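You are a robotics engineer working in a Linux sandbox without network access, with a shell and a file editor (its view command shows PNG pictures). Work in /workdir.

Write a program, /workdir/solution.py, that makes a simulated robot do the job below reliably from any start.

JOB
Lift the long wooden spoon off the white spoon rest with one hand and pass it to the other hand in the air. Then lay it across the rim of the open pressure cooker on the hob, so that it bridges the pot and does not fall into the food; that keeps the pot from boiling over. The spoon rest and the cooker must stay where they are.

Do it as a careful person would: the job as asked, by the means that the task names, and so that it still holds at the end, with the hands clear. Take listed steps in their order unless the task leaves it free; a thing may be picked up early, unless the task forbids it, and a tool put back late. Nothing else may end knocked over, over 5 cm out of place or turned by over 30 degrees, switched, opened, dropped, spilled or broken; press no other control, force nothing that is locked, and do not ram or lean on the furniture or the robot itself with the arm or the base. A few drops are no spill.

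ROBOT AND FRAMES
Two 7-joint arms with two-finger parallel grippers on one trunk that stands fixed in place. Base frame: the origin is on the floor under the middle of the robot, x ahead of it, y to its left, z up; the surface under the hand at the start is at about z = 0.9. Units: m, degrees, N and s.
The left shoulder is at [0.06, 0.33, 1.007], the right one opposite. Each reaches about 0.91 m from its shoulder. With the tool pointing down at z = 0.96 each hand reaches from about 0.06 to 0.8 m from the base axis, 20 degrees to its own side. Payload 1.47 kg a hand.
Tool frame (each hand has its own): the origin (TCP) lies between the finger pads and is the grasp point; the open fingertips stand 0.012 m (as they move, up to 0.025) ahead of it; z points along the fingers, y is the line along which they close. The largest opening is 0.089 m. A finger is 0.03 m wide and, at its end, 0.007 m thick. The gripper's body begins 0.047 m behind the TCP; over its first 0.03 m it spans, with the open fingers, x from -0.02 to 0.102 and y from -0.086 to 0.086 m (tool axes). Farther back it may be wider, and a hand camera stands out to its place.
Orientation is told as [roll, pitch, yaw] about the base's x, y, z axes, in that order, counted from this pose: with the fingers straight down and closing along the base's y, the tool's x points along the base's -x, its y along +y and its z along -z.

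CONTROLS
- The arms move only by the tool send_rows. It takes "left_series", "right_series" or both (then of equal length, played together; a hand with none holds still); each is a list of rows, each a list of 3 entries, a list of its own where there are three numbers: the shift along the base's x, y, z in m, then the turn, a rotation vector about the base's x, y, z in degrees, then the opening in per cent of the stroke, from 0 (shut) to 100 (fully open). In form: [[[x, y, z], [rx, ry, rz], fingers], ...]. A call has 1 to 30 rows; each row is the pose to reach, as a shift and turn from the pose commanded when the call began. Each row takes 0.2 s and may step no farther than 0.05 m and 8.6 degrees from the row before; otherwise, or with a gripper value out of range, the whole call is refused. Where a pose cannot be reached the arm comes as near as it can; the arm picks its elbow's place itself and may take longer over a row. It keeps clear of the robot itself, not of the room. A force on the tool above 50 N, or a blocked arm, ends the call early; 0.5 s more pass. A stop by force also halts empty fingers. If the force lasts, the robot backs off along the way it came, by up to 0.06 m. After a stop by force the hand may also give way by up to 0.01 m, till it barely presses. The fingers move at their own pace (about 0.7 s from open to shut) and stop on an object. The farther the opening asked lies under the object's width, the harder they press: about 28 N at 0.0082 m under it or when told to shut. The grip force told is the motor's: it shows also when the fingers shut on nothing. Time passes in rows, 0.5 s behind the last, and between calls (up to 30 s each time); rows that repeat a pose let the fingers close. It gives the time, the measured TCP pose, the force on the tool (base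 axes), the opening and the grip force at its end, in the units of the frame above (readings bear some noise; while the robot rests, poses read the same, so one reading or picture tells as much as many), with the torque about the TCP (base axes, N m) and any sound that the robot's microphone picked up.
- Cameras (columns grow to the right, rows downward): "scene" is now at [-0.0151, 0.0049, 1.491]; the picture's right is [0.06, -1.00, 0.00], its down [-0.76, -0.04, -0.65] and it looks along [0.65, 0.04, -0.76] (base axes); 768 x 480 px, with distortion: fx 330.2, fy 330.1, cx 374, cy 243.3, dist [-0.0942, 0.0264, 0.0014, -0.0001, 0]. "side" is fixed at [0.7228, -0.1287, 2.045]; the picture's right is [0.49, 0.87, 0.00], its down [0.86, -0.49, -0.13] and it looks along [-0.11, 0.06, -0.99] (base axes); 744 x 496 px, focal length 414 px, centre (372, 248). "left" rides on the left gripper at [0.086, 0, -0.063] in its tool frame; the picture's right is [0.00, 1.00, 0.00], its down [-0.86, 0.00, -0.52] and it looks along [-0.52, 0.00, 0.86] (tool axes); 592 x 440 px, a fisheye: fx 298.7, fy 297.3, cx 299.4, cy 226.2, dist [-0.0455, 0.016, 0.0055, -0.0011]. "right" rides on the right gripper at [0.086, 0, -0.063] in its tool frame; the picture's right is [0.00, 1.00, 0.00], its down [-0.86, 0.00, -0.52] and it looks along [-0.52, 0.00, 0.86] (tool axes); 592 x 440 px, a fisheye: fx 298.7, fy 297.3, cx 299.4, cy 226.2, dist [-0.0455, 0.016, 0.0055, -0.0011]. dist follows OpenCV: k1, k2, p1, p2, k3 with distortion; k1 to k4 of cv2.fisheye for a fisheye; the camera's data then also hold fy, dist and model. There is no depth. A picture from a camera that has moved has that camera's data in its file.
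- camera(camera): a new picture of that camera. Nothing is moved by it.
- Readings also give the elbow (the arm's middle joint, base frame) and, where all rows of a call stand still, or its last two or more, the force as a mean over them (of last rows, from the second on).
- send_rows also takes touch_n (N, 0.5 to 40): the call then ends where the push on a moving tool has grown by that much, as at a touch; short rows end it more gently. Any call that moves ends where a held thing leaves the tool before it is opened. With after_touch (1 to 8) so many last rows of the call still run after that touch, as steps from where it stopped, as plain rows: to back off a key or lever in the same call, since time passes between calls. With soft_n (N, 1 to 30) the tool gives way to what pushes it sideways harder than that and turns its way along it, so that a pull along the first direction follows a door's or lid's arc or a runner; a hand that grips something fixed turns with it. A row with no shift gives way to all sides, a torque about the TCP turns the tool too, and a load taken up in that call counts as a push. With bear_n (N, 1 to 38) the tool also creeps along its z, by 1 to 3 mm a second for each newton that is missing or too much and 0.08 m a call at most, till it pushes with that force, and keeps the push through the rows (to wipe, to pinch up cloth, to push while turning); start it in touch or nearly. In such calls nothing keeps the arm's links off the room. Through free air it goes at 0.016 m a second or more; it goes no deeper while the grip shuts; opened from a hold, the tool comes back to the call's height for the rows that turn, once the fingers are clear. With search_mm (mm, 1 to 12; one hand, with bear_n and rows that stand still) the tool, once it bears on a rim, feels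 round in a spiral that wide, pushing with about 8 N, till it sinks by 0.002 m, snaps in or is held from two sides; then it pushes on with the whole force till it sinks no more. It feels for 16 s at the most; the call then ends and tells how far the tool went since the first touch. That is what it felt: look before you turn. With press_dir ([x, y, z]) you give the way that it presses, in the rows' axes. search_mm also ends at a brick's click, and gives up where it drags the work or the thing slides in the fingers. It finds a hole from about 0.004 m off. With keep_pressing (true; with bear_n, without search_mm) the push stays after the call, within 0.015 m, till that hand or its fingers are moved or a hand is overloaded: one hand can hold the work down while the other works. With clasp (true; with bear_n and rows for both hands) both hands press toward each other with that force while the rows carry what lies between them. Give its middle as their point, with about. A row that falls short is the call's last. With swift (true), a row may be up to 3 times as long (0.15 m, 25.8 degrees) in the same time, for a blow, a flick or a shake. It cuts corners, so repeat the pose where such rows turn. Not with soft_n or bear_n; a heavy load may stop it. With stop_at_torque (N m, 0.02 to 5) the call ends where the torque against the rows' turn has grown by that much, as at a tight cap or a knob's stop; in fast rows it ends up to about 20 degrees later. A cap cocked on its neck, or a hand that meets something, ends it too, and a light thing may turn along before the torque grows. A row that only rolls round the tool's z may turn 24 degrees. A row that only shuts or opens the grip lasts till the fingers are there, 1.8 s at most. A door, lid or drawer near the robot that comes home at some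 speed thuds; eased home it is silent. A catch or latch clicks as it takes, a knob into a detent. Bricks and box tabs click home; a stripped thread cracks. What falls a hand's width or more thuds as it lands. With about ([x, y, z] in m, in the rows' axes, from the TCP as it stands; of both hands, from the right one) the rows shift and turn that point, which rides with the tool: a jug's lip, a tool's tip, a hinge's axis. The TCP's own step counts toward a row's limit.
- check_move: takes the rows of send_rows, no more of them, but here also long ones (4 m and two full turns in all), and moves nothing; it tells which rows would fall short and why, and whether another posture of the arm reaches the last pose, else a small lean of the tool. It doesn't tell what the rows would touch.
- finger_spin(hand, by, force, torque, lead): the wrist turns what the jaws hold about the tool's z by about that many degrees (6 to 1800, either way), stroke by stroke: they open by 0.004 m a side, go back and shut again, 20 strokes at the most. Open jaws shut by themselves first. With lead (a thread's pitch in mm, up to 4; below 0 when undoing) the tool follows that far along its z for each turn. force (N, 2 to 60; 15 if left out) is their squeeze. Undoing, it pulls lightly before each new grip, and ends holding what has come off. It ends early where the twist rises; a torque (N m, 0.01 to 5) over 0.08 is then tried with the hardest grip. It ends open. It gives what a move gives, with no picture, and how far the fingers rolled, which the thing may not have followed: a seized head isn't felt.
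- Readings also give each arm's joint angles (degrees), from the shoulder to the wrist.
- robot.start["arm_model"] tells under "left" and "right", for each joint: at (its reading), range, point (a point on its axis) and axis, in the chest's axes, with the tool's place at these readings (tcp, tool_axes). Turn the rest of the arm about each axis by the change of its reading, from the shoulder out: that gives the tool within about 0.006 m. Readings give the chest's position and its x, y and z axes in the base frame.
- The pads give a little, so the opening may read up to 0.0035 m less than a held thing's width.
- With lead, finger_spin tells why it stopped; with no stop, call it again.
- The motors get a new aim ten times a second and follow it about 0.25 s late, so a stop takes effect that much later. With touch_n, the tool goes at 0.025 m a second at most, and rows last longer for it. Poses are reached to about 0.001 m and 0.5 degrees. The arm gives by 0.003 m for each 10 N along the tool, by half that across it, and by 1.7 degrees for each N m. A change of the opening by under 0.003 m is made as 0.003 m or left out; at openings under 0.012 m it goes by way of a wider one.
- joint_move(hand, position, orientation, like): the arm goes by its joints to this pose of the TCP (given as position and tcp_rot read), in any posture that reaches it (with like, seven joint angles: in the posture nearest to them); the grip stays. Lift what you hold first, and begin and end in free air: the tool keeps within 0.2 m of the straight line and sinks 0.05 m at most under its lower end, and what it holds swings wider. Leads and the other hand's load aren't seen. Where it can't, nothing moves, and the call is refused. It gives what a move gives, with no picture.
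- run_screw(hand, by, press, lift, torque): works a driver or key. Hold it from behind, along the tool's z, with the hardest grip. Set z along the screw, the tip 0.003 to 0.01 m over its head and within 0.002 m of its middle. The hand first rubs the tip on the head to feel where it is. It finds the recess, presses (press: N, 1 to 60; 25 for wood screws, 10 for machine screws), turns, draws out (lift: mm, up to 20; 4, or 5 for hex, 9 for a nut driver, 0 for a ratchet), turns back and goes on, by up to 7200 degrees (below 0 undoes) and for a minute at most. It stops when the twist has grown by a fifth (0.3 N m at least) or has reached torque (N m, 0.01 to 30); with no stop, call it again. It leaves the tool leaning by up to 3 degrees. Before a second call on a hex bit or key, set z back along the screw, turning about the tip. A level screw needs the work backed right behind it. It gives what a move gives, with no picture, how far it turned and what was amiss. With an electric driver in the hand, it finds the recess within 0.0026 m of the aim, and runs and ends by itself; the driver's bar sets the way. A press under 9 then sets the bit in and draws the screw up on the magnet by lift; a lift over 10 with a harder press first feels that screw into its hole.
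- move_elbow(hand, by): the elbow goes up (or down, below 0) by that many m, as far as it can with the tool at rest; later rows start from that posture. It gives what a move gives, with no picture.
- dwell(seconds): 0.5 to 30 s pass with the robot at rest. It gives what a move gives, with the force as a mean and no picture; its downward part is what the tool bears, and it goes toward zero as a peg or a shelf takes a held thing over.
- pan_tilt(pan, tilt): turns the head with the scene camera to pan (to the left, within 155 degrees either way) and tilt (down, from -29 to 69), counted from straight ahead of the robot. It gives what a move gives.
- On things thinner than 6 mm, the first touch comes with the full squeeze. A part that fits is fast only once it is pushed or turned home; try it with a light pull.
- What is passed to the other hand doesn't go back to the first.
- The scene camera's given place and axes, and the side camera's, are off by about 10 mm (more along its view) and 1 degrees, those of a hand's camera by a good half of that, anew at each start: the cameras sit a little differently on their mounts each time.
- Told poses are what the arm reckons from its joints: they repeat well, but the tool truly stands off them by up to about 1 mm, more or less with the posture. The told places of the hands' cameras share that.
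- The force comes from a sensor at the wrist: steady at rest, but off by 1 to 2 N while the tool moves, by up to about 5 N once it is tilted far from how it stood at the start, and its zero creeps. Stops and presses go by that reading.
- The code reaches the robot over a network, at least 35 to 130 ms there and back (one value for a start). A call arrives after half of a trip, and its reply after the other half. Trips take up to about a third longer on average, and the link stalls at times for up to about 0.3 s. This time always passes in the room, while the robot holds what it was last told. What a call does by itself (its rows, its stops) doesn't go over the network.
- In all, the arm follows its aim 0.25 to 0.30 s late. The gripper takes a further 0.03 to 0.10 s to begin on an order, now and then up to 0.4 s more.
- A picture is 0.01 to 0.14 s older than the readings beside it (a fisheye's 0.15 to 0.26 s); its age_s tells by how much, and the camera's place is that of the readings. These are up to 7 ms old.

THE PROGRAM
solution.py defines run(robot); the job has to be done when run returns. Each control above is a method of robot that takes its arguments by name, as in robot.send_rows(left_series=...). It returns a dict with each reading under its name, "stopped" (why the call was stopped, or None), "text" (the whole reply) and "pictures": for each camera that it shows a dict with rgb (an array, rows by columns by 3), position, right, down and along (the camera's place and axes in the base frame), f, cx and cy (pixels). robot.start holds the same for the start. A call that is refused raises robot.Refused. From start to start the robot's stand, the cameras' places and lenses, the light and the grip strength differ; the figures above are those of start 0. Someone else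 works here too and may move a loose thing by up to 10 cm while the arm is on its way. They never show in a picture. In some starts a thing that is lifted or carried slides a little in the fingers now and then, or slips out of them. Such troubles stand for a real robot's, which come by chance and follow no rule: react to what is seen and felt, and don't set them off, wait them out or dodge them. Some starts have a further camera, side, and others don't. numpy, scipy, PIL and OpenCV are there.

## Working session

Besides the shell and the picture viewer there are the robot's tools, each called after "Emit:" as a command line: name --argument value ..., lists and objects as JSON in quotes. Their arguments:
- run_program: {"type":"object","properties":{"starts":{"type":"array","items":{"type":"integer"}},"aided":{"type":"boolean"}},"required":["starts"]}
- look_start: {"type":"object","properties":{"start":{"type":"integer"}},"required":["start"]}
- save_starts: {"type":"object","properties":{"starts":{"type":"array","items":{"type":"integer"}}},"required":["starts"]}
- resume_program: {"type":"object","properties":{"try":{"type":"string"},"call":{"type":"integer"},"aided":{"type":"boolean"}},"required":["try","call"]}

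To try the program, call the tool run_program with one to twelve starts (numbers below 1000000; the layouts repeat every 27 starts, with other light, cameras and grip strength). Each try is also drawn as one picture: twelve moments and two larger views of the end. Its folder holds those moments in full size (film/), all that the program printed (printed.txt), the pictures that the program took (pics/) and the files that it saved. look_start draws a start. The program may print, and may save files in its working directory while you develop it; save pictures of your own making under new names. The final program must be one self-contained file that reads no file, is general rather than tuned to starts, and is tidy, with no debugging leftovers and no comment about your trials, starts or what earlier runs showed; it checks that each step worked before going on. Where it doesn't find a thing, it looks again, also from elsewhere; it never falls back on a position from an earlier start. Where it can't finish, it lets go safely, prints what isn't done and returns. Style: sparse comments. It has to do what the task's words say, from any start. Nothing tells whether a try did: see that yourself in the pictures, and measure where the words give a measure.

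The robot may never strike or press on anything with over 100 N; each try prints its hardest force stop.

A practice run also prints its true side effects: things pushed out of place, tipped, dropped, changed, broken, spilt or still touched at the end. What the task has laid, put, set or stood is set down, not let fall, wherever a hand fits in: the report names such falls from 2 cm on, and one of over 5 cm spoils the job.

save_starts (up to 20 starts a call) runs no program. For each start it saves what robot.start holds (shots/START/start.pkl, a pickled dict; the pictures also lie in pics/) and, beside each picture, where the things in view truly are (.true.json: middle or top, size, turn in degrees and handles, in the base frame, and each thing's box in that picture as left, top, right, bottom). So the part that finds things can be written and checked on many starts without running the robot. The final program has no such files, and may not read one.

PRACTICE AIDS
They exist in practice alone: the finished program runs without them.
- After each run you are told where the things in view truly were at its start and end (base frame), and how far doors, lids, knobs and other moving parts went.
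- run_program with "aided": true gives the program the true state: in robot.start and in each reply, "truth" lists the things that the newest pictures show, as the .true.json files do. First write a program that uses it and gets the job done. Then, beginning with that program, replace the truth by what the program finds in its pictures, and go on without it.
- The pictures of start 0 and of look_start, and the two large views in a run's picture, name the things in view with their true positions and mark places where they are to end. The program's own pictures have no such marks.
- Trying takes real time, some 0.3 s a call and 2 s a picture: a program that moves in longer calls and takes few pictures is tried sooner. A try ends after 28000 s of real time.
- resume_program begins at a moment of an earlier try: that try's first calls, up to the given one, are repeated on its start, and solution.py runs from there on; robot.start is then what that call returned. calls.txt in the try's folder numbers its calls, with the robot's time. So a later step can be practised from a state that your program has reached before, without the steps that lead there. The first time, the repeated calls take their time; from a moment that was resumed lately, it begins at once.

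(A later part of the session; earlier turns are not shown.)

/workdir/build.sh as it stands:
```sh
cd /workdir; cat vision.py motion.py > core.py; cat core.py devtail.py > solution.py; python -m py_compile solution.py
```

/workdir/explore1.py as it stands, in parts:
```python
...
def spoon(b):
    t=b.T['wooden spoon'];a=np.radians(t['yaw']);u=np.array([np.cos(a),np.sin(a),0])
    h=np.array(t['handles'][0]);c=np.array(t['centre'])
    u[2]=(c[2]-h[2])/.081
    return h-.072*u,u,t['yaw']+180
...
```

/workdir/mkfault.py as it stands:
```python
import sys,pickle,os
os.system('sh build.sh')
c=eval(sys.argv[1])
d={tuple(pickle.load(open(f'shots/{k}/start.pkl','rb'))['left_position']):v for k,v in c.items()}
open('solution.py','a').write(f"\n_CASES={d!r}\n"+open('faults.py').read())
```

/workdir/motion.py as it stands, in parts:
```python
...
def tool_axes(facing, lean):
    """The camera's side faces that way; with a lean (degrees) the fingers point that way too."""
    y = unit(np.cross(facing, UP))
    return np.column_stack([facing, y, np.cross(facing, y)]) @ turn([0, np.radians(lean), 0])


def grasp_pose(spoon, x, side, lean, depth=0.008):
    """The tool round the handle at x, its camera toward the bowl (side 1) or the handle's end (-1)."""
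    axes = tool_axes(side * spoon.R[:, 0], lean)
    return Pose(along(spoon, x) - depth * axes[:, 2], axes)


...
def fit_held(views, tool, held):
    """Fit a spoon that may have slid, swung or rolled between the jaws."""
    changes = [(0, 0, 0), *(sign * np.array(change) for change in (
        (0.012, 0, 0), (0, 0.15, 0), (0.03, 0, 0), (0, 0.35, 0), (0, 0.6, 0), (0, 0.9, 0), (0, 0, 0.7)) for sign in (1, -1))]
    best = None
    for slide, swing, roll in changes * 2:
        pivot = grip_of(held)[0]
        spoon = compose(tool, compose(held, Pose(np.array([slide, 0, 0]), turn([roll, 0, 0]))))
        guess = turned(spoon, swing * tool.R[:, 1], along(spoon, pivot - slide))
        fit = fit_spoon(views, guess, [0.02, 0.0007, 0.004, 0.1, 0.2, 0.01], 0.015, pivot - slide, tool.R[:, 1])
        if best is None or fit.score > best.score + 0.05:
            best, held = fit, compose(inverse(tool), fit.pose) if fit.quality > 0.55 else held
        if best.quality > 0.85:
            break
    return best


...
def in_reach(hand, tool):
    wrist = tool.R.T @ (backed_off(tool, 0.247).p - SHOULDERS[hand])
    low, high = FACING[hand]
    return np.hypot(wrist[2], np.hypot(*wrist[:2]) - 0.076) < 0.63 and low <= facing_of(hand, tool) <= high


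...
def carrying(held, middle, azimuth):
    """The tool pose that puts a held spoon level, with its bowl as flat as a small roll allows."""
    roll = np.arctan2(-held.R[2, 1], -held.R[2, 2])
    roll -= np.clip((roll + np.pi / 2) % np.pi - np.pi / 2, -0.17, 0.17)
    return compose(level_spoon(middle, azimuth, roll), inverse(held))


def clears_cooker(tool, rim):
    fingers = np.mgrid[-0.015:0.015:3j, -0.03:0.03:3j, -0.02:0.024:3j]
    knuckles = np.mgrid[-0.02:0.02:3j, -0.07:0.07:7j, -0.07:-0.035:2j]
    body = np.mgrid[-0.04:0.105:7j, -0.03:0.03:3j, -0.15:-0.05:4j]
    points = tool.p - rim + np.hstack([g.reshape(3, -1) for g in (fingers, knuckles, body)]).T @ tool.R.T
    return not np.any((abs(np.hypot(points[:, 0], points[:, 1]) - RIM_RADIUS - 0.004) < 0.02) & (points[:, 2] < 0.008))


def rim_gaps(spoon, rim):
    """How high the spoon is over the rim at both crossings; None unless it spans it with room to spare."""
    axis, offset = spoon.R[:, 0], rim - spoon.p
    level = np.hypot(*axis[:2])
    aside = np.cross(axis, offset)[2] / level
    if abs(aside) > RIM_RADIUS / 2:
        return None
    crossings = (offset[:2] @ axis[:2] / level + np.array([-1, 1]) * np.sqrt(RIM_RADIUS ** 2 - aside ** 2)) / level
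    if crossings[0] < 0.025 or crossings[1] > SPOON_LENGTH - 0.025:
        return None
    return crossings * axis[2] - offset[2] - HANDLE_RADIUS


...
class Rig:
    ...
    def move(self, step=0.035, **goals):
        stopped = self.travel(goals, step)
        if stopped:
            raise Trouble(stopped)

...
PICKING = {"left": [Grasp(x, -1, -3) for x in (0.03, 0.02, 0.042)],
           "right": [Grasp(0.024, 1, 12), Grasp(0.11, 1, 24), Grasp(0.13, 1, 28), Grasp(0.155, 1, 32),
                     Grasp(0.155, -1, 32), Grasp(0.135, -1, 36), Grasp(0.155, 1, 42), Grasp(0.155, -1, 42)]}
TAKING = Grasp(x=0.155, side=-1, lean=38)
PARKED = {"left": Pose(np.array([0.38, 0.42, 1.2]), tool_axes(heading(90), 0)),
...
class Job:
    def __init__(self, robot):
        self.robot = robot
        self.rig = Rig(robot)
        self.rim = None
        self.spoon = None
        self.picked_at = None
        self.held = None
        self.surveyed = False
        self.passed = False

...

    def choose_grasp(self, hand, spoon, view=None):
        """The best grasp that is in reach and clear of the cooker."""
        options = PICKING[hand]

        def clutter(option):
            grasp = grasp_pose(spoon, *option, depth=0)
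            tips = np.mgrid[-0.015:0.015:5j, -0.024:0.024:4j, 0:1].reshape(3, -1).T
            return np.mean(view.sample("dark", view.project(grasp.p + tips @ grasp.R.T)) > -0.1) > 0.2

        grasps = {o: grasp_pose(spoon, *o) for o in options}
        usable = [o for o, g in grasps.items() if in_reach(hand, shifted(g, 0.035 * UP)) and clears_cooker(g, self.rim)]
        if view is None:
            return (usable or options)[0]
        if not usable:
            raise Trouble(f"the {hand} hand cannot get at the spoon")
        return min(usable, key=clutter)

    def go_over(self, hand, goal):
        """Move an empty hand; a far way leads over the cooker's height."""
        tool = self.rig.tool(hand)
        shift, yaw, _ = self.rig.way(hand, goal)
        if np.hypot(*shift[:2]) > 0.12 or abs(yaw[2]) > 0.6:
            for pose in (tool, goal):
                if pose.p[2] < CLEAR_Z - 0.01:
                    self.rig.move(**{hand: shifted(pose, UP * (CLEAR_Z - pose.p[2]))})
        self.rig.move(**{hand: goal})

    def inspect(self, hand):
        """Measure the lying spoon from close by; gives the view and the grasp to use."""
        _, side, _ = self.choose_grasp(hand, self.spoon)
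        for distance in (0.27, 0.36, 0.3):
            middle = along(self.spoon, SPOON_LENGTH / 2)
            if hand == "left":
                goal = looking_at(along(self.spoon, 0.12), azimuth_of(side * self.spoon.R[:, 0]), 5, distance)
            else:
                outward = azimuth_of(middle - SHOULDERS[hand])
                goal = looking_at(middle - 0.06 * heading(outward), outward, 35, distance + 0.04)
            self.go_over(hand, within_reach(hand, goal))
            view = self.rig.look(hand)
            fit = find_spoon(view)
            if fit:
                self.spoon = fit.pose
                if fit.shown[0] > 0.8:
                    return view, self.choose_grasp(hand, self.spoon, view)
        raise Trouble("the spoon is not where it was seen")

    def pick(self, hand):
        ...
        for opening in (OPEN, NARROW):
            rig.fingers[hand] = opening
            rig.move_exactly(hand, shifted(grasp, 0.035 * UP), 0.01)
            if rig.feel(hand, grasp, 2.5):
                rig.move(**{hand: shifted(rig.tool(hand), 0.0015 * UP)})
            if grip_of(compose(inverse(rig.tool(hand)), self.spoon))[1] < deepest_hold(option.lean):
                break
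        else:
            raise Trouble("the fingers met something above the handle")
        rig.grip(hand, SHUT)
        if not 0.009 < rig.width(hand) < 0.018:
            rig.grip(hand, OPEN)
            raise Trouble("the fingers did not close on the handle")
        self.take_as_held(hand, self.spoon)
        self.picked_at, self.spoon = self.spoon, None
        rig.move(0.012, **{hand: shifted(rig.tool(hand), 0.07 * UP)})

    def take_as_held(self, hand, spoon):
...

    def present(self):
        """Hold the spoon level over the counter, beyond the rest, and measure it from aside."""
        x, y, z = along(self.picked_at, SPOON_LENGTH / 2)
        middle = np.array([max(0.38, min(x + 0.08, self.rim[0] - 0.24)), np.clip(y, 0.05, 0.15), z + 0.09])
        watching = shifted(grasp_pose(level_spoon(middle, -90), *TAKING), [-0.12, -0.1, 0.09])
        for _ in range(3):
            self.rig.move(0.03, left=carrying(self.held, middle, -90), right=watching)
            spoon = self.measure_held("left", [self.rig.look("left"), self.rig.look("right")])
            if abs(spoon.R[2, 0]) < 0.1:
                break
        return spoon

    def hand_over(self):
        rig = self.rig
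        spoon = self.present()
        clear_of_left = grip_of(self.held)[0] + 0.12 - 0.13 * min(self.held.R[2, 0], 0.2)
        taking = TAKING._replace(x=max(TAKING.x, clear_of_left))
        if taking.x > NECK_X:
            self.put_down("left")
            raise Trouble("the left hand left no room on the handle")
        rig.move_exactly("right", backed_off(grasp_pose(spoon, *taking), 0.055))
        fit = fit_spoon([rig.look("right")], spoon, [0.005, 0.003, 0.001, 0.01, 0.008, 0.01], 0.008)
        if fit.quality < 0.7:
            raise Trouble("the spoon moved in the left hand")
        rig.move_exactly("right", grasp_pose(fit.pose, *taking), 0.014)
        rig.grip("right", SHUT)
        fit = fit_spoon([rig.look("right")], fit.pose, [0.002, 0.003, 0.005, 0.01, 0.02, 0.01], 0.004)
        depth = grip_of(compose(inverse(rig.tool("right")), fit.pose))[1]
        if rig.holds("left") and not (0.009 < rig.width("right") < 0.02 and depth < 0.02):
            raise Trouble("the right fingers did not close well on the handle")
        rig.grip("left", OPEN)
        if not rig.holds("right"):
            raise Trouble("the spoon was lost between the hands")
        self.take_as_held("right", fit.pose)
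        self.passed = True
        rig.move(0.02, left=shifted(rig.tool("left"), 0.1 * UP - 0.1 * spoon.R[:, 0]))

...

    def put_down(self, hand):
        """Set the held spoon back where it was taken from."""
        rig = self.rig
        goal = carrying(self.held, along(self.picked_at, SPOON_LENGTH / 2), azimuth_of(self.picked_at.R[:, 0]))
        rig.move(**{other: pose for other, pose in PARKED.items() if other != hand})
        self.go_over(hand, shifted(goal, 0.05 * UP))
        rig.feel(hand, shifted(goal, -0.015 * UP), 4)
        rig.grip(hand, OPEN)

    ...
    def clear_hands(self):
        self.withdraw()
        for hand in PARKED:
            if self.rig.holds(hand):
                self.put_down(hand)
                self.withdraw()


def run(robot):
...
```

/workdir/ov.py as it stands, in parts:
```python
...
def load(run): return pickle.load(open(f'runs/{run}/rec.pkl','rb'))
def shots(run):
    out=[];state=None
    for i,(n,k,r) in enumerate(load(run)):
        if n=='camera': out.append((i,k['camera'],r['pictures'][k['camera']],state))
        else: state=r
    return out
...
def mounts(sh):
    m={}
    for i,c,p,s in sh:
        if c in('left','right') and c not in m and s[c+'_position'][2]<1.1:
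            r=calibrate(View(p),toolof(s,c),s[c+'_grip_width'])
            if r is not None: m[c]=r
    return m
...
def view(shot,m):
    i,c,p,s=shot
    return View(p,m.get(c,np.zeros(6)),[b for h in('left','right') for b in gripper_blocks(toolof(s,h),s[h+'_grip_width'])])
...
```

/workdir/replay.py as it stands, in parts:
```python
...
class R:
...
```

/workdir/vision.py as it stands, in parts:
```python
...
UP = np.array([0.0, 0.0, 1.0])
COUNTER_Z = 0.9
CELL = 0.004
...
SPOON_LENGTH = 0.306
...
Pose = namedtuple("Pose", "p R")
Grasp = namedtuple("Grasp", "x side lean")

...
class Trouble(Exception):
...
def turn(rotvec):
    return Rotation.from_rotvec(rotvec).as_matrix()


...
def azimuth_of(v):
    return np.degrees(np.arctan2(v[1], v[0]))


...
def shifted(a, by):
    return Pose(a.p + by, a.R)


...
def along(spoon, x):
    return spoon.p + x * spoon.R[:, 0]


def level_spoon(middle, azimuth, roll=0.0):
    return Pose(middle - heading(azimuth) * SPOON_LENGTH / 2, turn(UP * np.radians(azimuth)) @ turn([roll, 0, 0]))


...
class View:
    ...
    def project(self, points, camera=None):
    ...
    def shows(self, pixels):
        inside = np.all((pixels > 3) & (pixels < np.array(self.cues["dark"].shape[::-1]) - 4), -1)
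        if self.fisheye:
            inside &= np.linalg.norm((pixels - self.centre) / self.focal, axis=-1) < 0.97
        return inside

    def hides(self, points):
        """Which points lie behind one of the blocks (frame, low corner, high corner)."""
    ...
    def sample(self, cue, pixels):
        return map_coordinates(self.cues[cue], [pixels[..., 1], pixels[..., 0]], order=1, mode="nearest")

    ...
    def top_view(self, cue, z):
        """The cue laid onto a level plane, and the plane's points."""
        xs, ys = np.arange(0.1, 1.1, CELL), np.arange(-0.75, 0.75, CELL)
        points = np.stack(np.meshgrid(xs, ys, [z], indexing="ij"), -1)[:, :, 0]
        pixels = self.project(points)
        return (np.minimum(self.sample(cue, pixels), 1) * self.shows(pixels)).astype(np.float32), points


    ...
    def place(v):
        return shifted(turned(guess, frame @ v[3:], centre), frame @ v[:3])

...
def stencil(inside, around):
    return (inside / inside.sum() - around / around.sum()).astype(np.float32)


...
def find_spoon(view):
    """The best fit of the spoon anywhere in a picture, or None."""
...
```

View /workdir/v/drops.png

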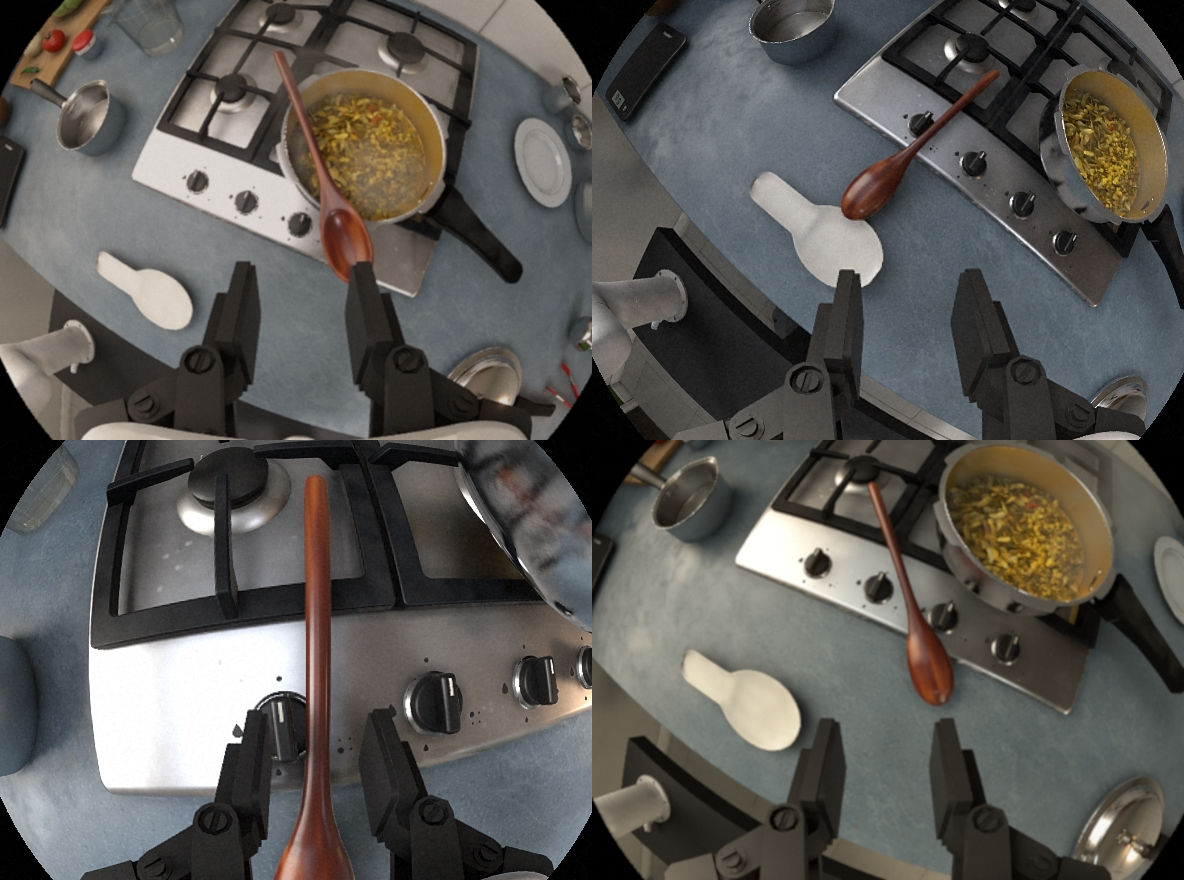

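```bash
cd /workdir; python - <<'E'
import re
def sub(s,a,b):
    assert s.count(a)==1,(a,s.count(a)); return s.replace(a,b)
v=open('vision.py').read();m=open('motion.py').read()
s=v+'\0'+m
s=sub(s,'''Grasp = namedtuple("Grasp", "x side lean")''','''Grasp = namedtuple("Grasp", "x side lean roll", defaults=[0])''')
s=sub(s,'''def grasp_pose(spoon, x, side, lean, depth=0.008):''','''def grasp_pose(spoon, x, side, lean, roll):''')
s=sub(s,'''    axes = tool_axes(side * spoon.R[:, 0], lean)
    return Pose(along(spoon, x) - depth * axes[:, 2], axes)''','''    axes = turn(np.radians(roll) * spoon.R[:, 0]) @ tool_axes(side * spoon.R[:, 0], lean)
    return Pose(along(spoon, x) - 0.008 * axes[:, 2], axes)''')
s=sub(s,'''def rim_gaps(spoon, rim):''','''def clears_knobs(tool, view):
    """Whether the picture shows nothing black, as a knob or the grate, where the fingertips come down."""
    tips = np.mgrid[-0.02:0.02:7j, -0.027:0.027:10j, 0.008:0.024:2j].reshape(3, -1).T
    tips = tips[abs(tips[:, 1]) > 0.012]
    light = 1 - view.sample("dark", view.project(tool.p + tips @ tool.R.T))
    return np.mean(light < 0.75 * (1 - np.median(view.cues["dark"][::8, ::8]))) < 0.06


def rim_gaps(spoon, rim):''')
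s=sub(s,'''TAKING = Grasp''','''FETCHING = [Grasp(x, side, lean, roll) for roll, lean, x, side
            in product((0, 15, -15), (15, 30, 42), np.linspace(0.155, 0.02, 10), (1, -1))]
TAKING = Grasp''')
a=s.index('    def choose_grasp');b=s.index('    def go_over')
s=s[:a]+'''    def grasps(self, hand):
        """The grasps that are in reach and clear of the cooker, best first."""
        options = sorted(PICKING[hand] + FETCHING, key=lambda o: sum(abs(o.x - x) < 0.008 for x in self.blocked))
        for option in options:
            tool = grasp_pose(self.spoon, *option)
            if in_reach(hand, shifted(tool, 0.035 * UP)) and clears_cooker(tool, self.rim):
                yield option

'''+s[b:]
s=sub(s,'''        _, side, _ = self.choose_grasp(hand, self.spoon)
''','')
s=sub(s,'''azimuth_of(side * self.spoon.R[:, 0]), 5, distance)''','''azimuth_of(-self.spoon.R[:, 0]), 5, distance)''')
s=sub(s,'''return view, self.choose_grasp(hand, self.spoon, view)''','''return view, self.choose_grasp(hand, view)''')
a=s.index('    def grasps');b=s.index('    def go_over')
s=s[:a]+'''    def choose_grasp(self, hand, view):
        """The best grasp that is in reach and has room; places where the fingers were blocked come last."""
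        for option in sorted(PICKING[hand] + FETCHING, key=lambda o: sum(abs(o.x - x) < 0.008 for x in self.blocked)):
            tool = grasp_pose(self.spoon, *option)
            if in_reach(hand, shifted(tool, 0.035 * UP)) and clears_cooker(tool, self.rim) and clears_knobs(tool, view):
                return option
        raise Trouble(f"the {hand} hand cannot get at the spoon")

'''+s[b:]
s=sub(s,'''        self.picked_at = None
''','''        self.home = None
        self.blocked = []
''')
s=sub(s,'''                break
        else:
            raise Trouble("the fingers met something above the handle")''','''                break
            rig.move(0.01, **{hand: shifted(rig.tool(hand), 0.02 * UP)})
        else:
            self.blocked.append(option.x)
            raise Trouble("the fingers met something above the handle")''')
s=sub(s,'''        self.picked_at, self.spoon = self.spoon, None
        rig.move(0.012, **{hand: shifted(rig.tool(hand), 0.07 * UP)})
''','''        self.home, self.spoon, self.blocked = self.home or self.spoon, None, []
        rig.move(0.012, **{hand: shifted(rig.tool(hand), 0.07 * UP)})
        if option not in PICKING[hand]:
            self.put_down(hand, level_spoon(self.free_spot(), -90))
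            raise Trouble("the spoon had to be set down for a better grip")
''')
s=sub(s,'''    def present(self):
        """Hold the spoon level over the counter, beyond the rest, and measure it from aside."""
        x, y, z = along(self.picked_at, SPOON_LENGTH / 2)
        middle = np.array([max(0.38, min(x + 0.08, self.rim[0] - 0.24)), np.clip(y, 0.05, 0.15), z + 0.09])
''','''    def free_spot(self):
        """A place for the spoon's middle on the counter between rest and hob."""
        x, y, z = along(self.home, SPOON_LENGTH / 2)
        return np.array([max(0.38, min(x + 0.08, self.rim[0] - 0.24)), np.clip(y, 0.05, 0.15), z])

    def present(self):
        """Hold the spoon level in the air and measure it from aside."""
        middle = self.free_spot() + 0.09 * UP
''')
s=sub(s,'''self.put_down("left")''','''self.put_down("left", self.home)''')
s=sub(s,'''                self.put_down(hand)
''','''                self.put_down(hand, self.home)
''')
s=sub(s,'''    def put_down(self, hand):
        """Set the held spoon back where it was taken from."""
        rig = self.rig
        goal = carrying(self.held, along(self.picked_at, SPOON_LENGTH / 2), azimuth_of(self.picked_at.R[:, 0]))
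''','''    def put_down(self, hand, place):
        rig = self.rig
        goal = carrying(self.held, along(place, SPOON_LENGTH / 2), azimuth_of(place.R[:, 0]))
''')
assert 'picked_at' not in s
v,m=s.split('\0');open('vision.py','w').write(v);open('motion.py','w').write(m)
E
sh build.sh
cat > t_knob.py <<'E'
from ov import *
import glob,os
from multiprocessing import Pool
def ratio(tool,view):
    tips = np.mgrid[-0.02:0.02:7j, -0.027:0.027:10j, 0.008:0.024:2j].reshape(3, -1).T
    tips = tips[abs(tips[:, 1]) > 0.012]
    light = 1 - view.sample("dark", view.project(tool.p + tips @ tool.R.T))
    return np.quantile(light,.06)/(1 - np.median(view.cues["dark"][::8, ::8]))
def one(run):
    cv2.setNumThreads(1)
    sh=shots(run);m=mounts(sh);L=open(f'runs/{run}/log.txt').read().split('\n');out=[]
    ins=[int(l.split()[0])+1 for l in L if 'inspect' in l and 'send_rows' in l]
    for h in('left','right'):
        for s in [s for s in sh if s[0] in ins and s[1]==h][:1]:
            v=view(s,m);f=find_spoon(v)
            if not f: out.append('None');continue
            O=PICKING['left'][:1] if h=='left' else [Grasp(x,-1,30) for x in np.linspace(.155,.02,10)]
            out.append(h[0]+' '.join(f'{100*ratio(grasp_pose(f.pose,*o),v):.0f}' for o in O))
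    return run[1:3]+'.'+run[9:]+' '+' '.join(out)
runs=[os.path.basename(r) for r in sorted(glob.glob('runs/00[789]_*')+glob.glob('runs/01*'))]
with Pool(4) as p: print(' | '.join(p.map(one,runs)))
E
python t_knob.py
```

```text
07.10 l101 | 07.11 l100 | 07.12 l97 | 07.13 l100 | 07.14 l99 | 07.15 l104 | 07.16 l103 | 07.17 l102 | 07.18 l94 | 07.19 l105 | 07.8 l99 | 07.9 l95 | 08.11 l100 | 08.20 l103 | 08.21 l104 | 08.22 l102 | 08.23 l104 | 08.24 l97 | 08.25 l104 | 08.26 l101 | 08.27 l97 | 08.28 l104 | 09.11 l100 | 09.29 l98 | 09.30 l101 | 09.31 l99 | 10.0 l109 | 10.1 l101 | 10.2 l101 r101 104 104 102 103 101 104 105 105 106 | 10.3 l108 r94 93 93 109 111 107 105 104 122 153 | 10.4 l100 | 10.5 l101 | 11.0 l110 r104 104 106 108 107 109 108 111 114 115 | 11.1 l101 | 11.2 l102 | 11.3 l108 r107 108 108 110 111 113 114 116 117 117 | 11.6 l105 | 12.0 l108 r68 67 69 71 74 77 87 71 56 55 | 12.2 l101 | 12.3 l108 r103 104 104 104 104 103 101 101 103 102 | 12.4 l100 r97 100 86 75 89 131 122 87 63 62 | 13.0 l109 r70 63 66 70 75 74 49 48 48 48 | 13.3 l108 | 13.6 l103 | 14.100003 l100 | 14.250117 l101 | 14.431290 l103 | 14.777001 l98 r81 81 81 81 81 80 72 66 65 64 | 14.900055 l104 | 14.999998 l107 | 15.0 l108 r83 76 74 74 79 82 77 69 68 65 | 15.1 l101 r74 73 74 74 74 74 75 78 82 81 | 15.2 l102 r59 53 62 44 44 44 50 57 61 57 | 15.3 l108 r56 56 56 55 54 49 49 50 61 75
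```

```bash
cd /workdir; cat > t_knob.py <<'E'
from ov import *
import glob,os
from multiprocessing import Pool
def one(run):
    cv2.setNumThreads(1)
    rec=load(run);sh=shots(run);m=mounts(sh);L=open(f'runs/{run}/log.txt').read().split('\n');out=[]
    cx=[t for t in rec[0][2]['truth'] if t['name']=='spoon rest'][0]['centre'][0]+.201
    K=np.array([[cx,y] for y in(.065,-.023,-.111,-.199)])
    ins=[int(l.split()[0])+1 for l in L if 'inspect' in l and 'send_rows' in l]
    for h in('left','right'):
        for s in [s for s in sh if s[0] in ins and s[1]==h][:1]:
            v=view(s,m)
            r=np.hypot(*np.mgrid[-9:10,-9:10])*CELL
            plan,points=v.top_view('dark',.92)
            top=cv2.filter2D(plan,-1,stencil(r<.016,(r>.024)&(r<.036)),borderType=cv2.BORDER_CONSTANT)
            o=[]
            for _ in range(9 if h=='right' else 5):
                c=np.unravel_index(np.argmax(top),top.shape);d=np.linalg.norm(K-points[c][:2],axis=1).min()
                o.append(f"{100*top[c]:.0f}"+(f"K{1000*d:.0f}" if d<.025 else 'h' if v.hides(points[c][None])[0] or not v.shows(v.project(points[c])) else ''))
                top[np.linalg.norm(points-points[c],axis=-1)<.05]=0
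            out.append(h[0]+': '+' '.join(o))
    return run[1:3]+'.'+run[9:]+' '+' '.join(out)
runs=['010_start3','011_start0','012_start0','012_start3','012_start4','015_start0','015_start1','015_start2','015_start3']
with Pool(4) as p: print('\n'.join(p.map(one,runs)))
E
python t_knob.py
```

```text
10.3 l: 39 39 38 37h 36h r: 80K3 48 47 40 39h 38 38 38 37K1
11.0 l: 44 39 39K4 38 38h r: 49K1 44h 42 42h 41h 41 39h 39 38K3
12.0 l: 44 39 39h 39K3 37 r: 77K4 64 52 49h 47 47 45 44 44
12.3 l: 40 39 39 36h 36K4 r: 64K3 54h 40 40 40K1 38 36 36 35
12.4 l: 56h 48K4 45 45h 44 r: 73K3 72K3 61 53 52 50 47 47h 47K1
15.0 l: 44 39K1 39 39 38h r: 91K4 81K3 80K3 58 57 54 52 50h 47h
15.1 l: 46h 45 44K4 43 42 r: 70K4 66K1 63K1 55 48 47h 45 43 42h
15.2 l: 46h 44h 40 38 36 r: 53K8 49K7 45h 44 44 42 39 39 39
15.3 l: 39 39 37 37h 37h r: 100K3 75K3 58 46 42 38 37 36 36
```

```bash
cd /workdir; python - <<'E'
def sub(s,a,b):
    assert s.count(a)==1,(a,s.count(a)); return s.replace(a,b)
s=open('vision.py').read()+'\0'+open('motion.py').read()
a=s.index('def clears_knobs');b=s.index('def rim_gaps')
s=s[:a]+'''def black_at_tips(tool, view):
    """Whether something black, as a knob or the grate, stands where the fingertips come down."""
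    tips = np.mgrid[-0.02:0.02:7j, -0.027:0.027:10j, 0.008:0.024:2j].reshape(3, -1).T
    tips = tool.p + tips[abs(tips[:, 1]) > 0.012] @ tool.R.T
    light = (1 - view.sample("dark", view.project(tips))) / (1 - np.median(view.cues["dark"][::8, ::8]))
    return np.mean((light < 0.75) & (tips[:, 2] < COUNTER_Z + 0.06)) > 0.06


'''+s[b:]
a=s.index('    def choose_grasp');b=s.index('    def go_over')
s=s[:a]+'''    def choose_grasp(self, hand, view):
        """The best grasp that is in reach and clear of the cooker and of the knobs in front of it."""
        ranks = {}
        for option in PICKING[hand] + FETCHING:
            tool = grasp_pose(self.spoon, *option)
            cramped = black_at_tips(tool, view)
            on_knob = cramped and tool.p[0] < self.rim[0] - 0.06
            if in_reach(hand, shifted(tool, 0.035 * UP)) and clears_cooker(tool, self.rim) and not on_knob:
                ranks[option] = sum(abs(option.x - x) < 0.02 for x in self.blocked), cramped
        if not ranks:
            raise Trouble(f"the {hand} hand cannot get at the spoon")
        return min(ranks, key=ranks.get)

'''+s[b:]
v,m=s.split('\0');open('vision.py','w').write(v);open('motion.py','w').write(m)
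E
sh build.sh; python replay.py core '014_*' | cut -c1-9,60-; python mkfault.py "{1:{'drop':('right','lay',2,0.85)},2:{'drop':('right','lay',2,0.75)},3:{'drop':('right','lay',2,0.68)}}"; python -m py_compile solution.py
```

```text
14.1000034] [-1  1]  Done
14.2501172] [-2  0]  Done
14.4312902] [-3  0]  Done
14.777001 -1] [-5 -2]  Done
14.9000551] [-4 -1]  Done
14.9999981 -1] [-3 -1]  Done
```

Emit:
run_program --starts '[1,2,3]' --aided true

```text
start 1: the program ran to its end; ended at 130 s after 77 calls; force stops 0; side effects: none; picture: runs/016_start1/film.png
truly, at the start (base frame, m): wooden spoon middle [0.379, 0.139, 0.917], turned -90.0 degrees; pressure cooker middle [0.677, -0.236, 0.989], turned -105.0 degrees; spoon rest middle [0.38, 0.1, 0.914], turned -90.0 degrees; front left burner knob middle [0.581, 0.065, 0.921], turned to 0.0 degrees (shut 0.0, open 165.0); front right burner knob middle [0.581, -0.199, 0.921], turned to 0.0 degrees (shut 0.0, open 165.0); back left burner knob middle [0.581, -0.023, 0.921], turned to 0.0 degrees (shut 0.0, open 165.0); back right burner knob middle [0.581, -0.111, 0.921], turned to 0.0 degrees (shut 0.0, open 165.0); milk pan middle [0.625, 0.41, 0.949], turned 82.0 degrees
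truly, at the end (base frame, m): wooden spoon middle [0.701, -0.149, 1.042], turned -144.0 degrees; pressure cooker middle [0.677, -0.236, 0.989], turned -105.0 degrees; whistle weight middle [0.4, -0.57, 0.973], turned -90.0 degrees; pressure cooker lid middle [0.4, -0.656, 0.938], turned -90.0 degrees; milk pan middle [0.625, 0.41, 0.949], turned 82.0 degrees; kitchen scale middle [0.39, 0.65, 0.909], turned -90.0 degrees; front right burner knob middle [0.581, -0.199, 0.921], turned to 0.0 degrees (shut 0.0, open 165.0); top drawer unit drawer middle [0.487, -0.35, 0.78], slid to 0.0 (shut 0.0, open 0.475); spoon rest middle [0.38, 0.1, 0.914], turned -90.0 degrees
truly, parts that move: front left burner knob turns from 0 (shut) to 165 (open) degrees: 0 at the start, 0 to 0 on the way, 0 at the end; front right burner knob turns from 0 (shut) to 165 (open) degrees: 0 at the start, 0 to 0 on the way, 0 at the end; back left burner knob turns from 0 (shut) to 165 (open) degrees: 0 at the start, 0 to 0 on the way, 0 at the end; back right burner knob turns from 0 (shut) to 165 (open) degrees: 0 at the start, 0 to 0 on the way, 0 at the end; kitchen scale tare button slides from 0 (shut) to 2 (open) mm: -0 at the start, -0 to -0 on the way, -0 at the end; top drawer unit drawer slides from 0 (shut) to 475 (open) mm: 0 at the start, 0 to 0 on the way, 0 at the end; top pan unit pan drawer slides from 0 (shut) to 475 (open) mm: 0 at the start, 0 to 0 on the way, 0 at the end; store unit drawer slides from 0 (shut) to 475 (open) mm: 0 at the start, 0 to 0 on the way, 0 at the end
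Trying again: the spoon slipped out of the right hand.
Trying again: the spoon had to be set down for a better grip.
Done: the spoon was passed from hand to hand and bridges the cooker.

start 2: the program ran to its end; ended at 141 s after 79 calls; force stops 0; side effects: none; picture: runs/016_start2/film.png
truly, at the start (base frame, m): wooden spoon middle [0.429, 0.139, 0.917], turned -90.0 degrees; pressure cooker middle [0.727, -0.236, 0.989], turned -105.0 degrees; spoon rest middle [0.43, 0.1, 0.914], turned -90.0 degrees; front left burner knob middle [0.631, 0.065, 0.921], turned to 0.0 degrees (shut 0.0, open 165.0); back left burner knob middle [0.631, -0.023, 0.921], turned to 0.0 degrees (shut 0.0, open 165.0); front right burner knob middle [0.631, -0.199, 0.921], turned to 0.0 degrees (shut 0.0, open 165.0); back right burner knob middle [0.631, -0.111, 0.921], turned to 0.0 degrees (shut 0.0, open 165.0); top pan unit pan drawer middle [0.538, 0.15, 0.78], slid to 0.0 (shut 0.0, open 0.475)
truly, at the end (base frame, m): wooden spoon middle [0.751, -0.148, 1.042], turned -145.0 degrees; pressure cooker middle [0.727, -0.236, 0.989], turned -105.0 degrees; whistle weight middle [0.45, -0.57, 0.973], turned -90.0 degrees; kitchen scale tare button middle [0.354, 0.595, 0.919], slid to -0.0 (shut 0.0, open 0.002); pressure cooker lid middle [0.45, -0.656, 0.938], turned -90.0 degrees; kitchen scale middle [0.44, 0.65, 0.909], turned -90.0 degrees; milk pan middle [0.675, 0.41, 0.949], turned 82.0 degrees; front right burner knob middle [0.631, -0.199, 0.921], turned to 0.0 degrees (shut 0.0, open 165.0); spoon rest middle [0.43, 0.1, 0.914], turned -90.0 degrees
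truly, parts that move: front left burner knob turns from 0 (shut) to 165 (open) degrees: 0 at the start, 0 to 0 on the way, 0 at the end; back left burner knob turns from 0 (shut) to 165 (open) degrees: 0 at the start, 0 to 0 on the way, 0 at the end; front right burner knob turns from 0 (shut) to 165 (open) degrees: 0 at the start, 0 to 0 on the way, 0 at the end; back right burner knob turns from 0 (shut) to 165 (open) degrees: 0 at the start, 0 to 0 on the way, 0 at the end; top pan unit pan drawer slides from 0 (shut) to 475 (open) mm: 0 at the start, 0 to 0 on the way, 0 at the end; kitchen scale tare button slides from 0 (shut) to 2 (open) mm: -0 at the start, -0 to -0 on the way, -0 at the end; top drawer unit drawer slides from 0 (shut) to 475 (open) mm: 0 at the start, 0 to 0 on the way, 0 at the end; store unit drawer slides from 0 (shut) to 475 (open) mm: 0 at the start, 0 to 0 on the way, 0 at the end
Trying again: the spoon slipped out of the right hand.
Trying again: the spoon had to be set down for a better grip.
Done: the spoon was passed from hand to hand and bridges the cooker.

start 3: the program ran to its end; ended at 133 s after 70 calls; force stops 0; side effects: none; picture: runs/016_start3/film.png
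truly, at the start (base frame, m): wooden spoon middle [0.479, 0.139, 0.917], turned -90.0 degrees; pressure cooker middle [0.777, -0.236, 0.989], turned -105.0 degrees; spoon rest middle [0.48, 0.1, 0.914], turned -90.0 degrees; front left burner knob middle [0.681, 0.065, 0.921], turned to 0.0 degrees (shut 0.0, open 165.0)
truly, at the end (base frame, m): wooden spoon middle [0.699, -0.044, 0.926], turned -161.0 degrees; pressure cooker middle [0.777, -0.236, 0.989], turned -105.0 degrees; whistle weight middle [0.5, -0.57, 0.973], turned -90.0 degrees; kitchen scale tare button middle [0.404, 0.595, 0.919], slid to -0.0 (shut 0.0, open 0.002); pressure cooker lid middle [0.5, -0.656, 0.938], turned -90.0 degrees; kitchen scale middle [0.49, 0.65, 0.909], turned -90.0 degrees; milk pan middle [0.725, 0.41, 0.949], turned 82.0 degrees
truly, parts that move: front left burner knob turns from 0 (shut) to 165 (open) degrees: 0 at the start, 0 to 0 on the way, 0 at the end; kitchen scale tare button slides from 0 (shut) to 2 (open) mm: -0 at the start, -0 to -0 on the way, -0 at the end; front right burner knob turns from 0 (shut) to 165 (open) degrees: 0 at the start, 0 to 0 on the way, 0 at the end; back right burner knob turns from 0 (shut) to 165 (open) degrees: 0 at the start, 0 to 0 on the way, 0 at the end; back left burner knob turns from 0 (shut) to 165 (open) degrees: 0 at the start, 0 to 0.1 on the way, 0.1 at the end; top pan unit pan drawer slides from 0 (shut) to 475 (open) mm: 0 at the start, 0 to 0 on the way, 0 at the end; top drawer unit drawer slides from 0 (shut) to 475 (open) mm: 0 at the start, 0 to 0 on the way, 0 at the end; store unit drawer slides from 0 (shut) to 475 (open) mm: 0 at the start, 0 to 0 on the way, 0 at the end
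Trying again: the spoon slipped out of the right hand.
Trying again: the right hand cannot get at the spoon.
Trying again: the right hand cannot get at the spoon.
Trying again: the right hand cannot get at the spoon.
Trying again: the right hand cannot get at the spoon.
Trying again: the right hand cannot get at the spoon.
Trying again: the right hand cannot get at the spoon.
Trying again: the right hand cannot get at the spoon.
Trying again: the right hand cannot get at the spoon.
Not done: laying the spoon across the cooker (the right hand cannot get at the spoon).
```

```bash
cd /workdir; python - <<'E'
def sub(s,a,b):
    assert s.count(a)==1,(a,s.count(a)); return s.replace(a,b)
s=open('vision.py').read()+'\0'+open('motion.py').read()
s=sub(s,'''                ranks[option] = sum(abs(option.x - x) < 0.02 for x in self.blocked), cramped
''','''                failures = sum(np.linalg.norm(tool.p - place) < 0.02 for place in self.blocked)
                ranks[option] = failures // 2, cramped
''')
s=sub(s,'self.blocked.append(option.x)','self.blocked.append(grasp.p)')
s=sub(s,'self.home, self.spoon, self.blocked = self.home or self.spoon, None, []','self.home, self.spoon = self.home or self.spoon, None')
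s=sub(s,'''    changes = [(0, 0, 0), *(sign * np.array(change) for change in (
        (0.012, 0, 0), (0, 0.15, 0), (0.03, 0, 0), (0, 0.35, 0), (0, 0.6, 0), (0, 0.9, 0), (0, 0, 0.7)) for sign in (1, -1))]
''','''    sizes = [(0.012, 0, 0), (0, 0.15, 0), (0.03, 0, 0), (0, 0.35, 0), (0, 0.6, 0), (0, 0.9, 0), (0, 0, 0.7)]
    changes = [(0, 0, 0)] + [sign * np.array(size) for size in sizes for sign in (1, -1)]
''')
v,m=s.split('\0');open('vision.py','w').write(v);open('motion.py','w').write(m)
E
python mkfault.py "{4:{'drop':('left','pick',1,0.9)},5:{'drop':('left','present',1,0.6)},6:{'move':(0.085,-0.04,18)},7:{'drop':('right','lay',1,0.6)},8:{'slide':{'left':(0.008,8),'right':(-0.01,-8)}},9:{'drop':('right','lay',2,0.4)}}"; python -m py_compile solution.py; awk 'length>120{print FILENAME": "FNR": "length}' core.py
```

```text
core.py: 364: 121
```

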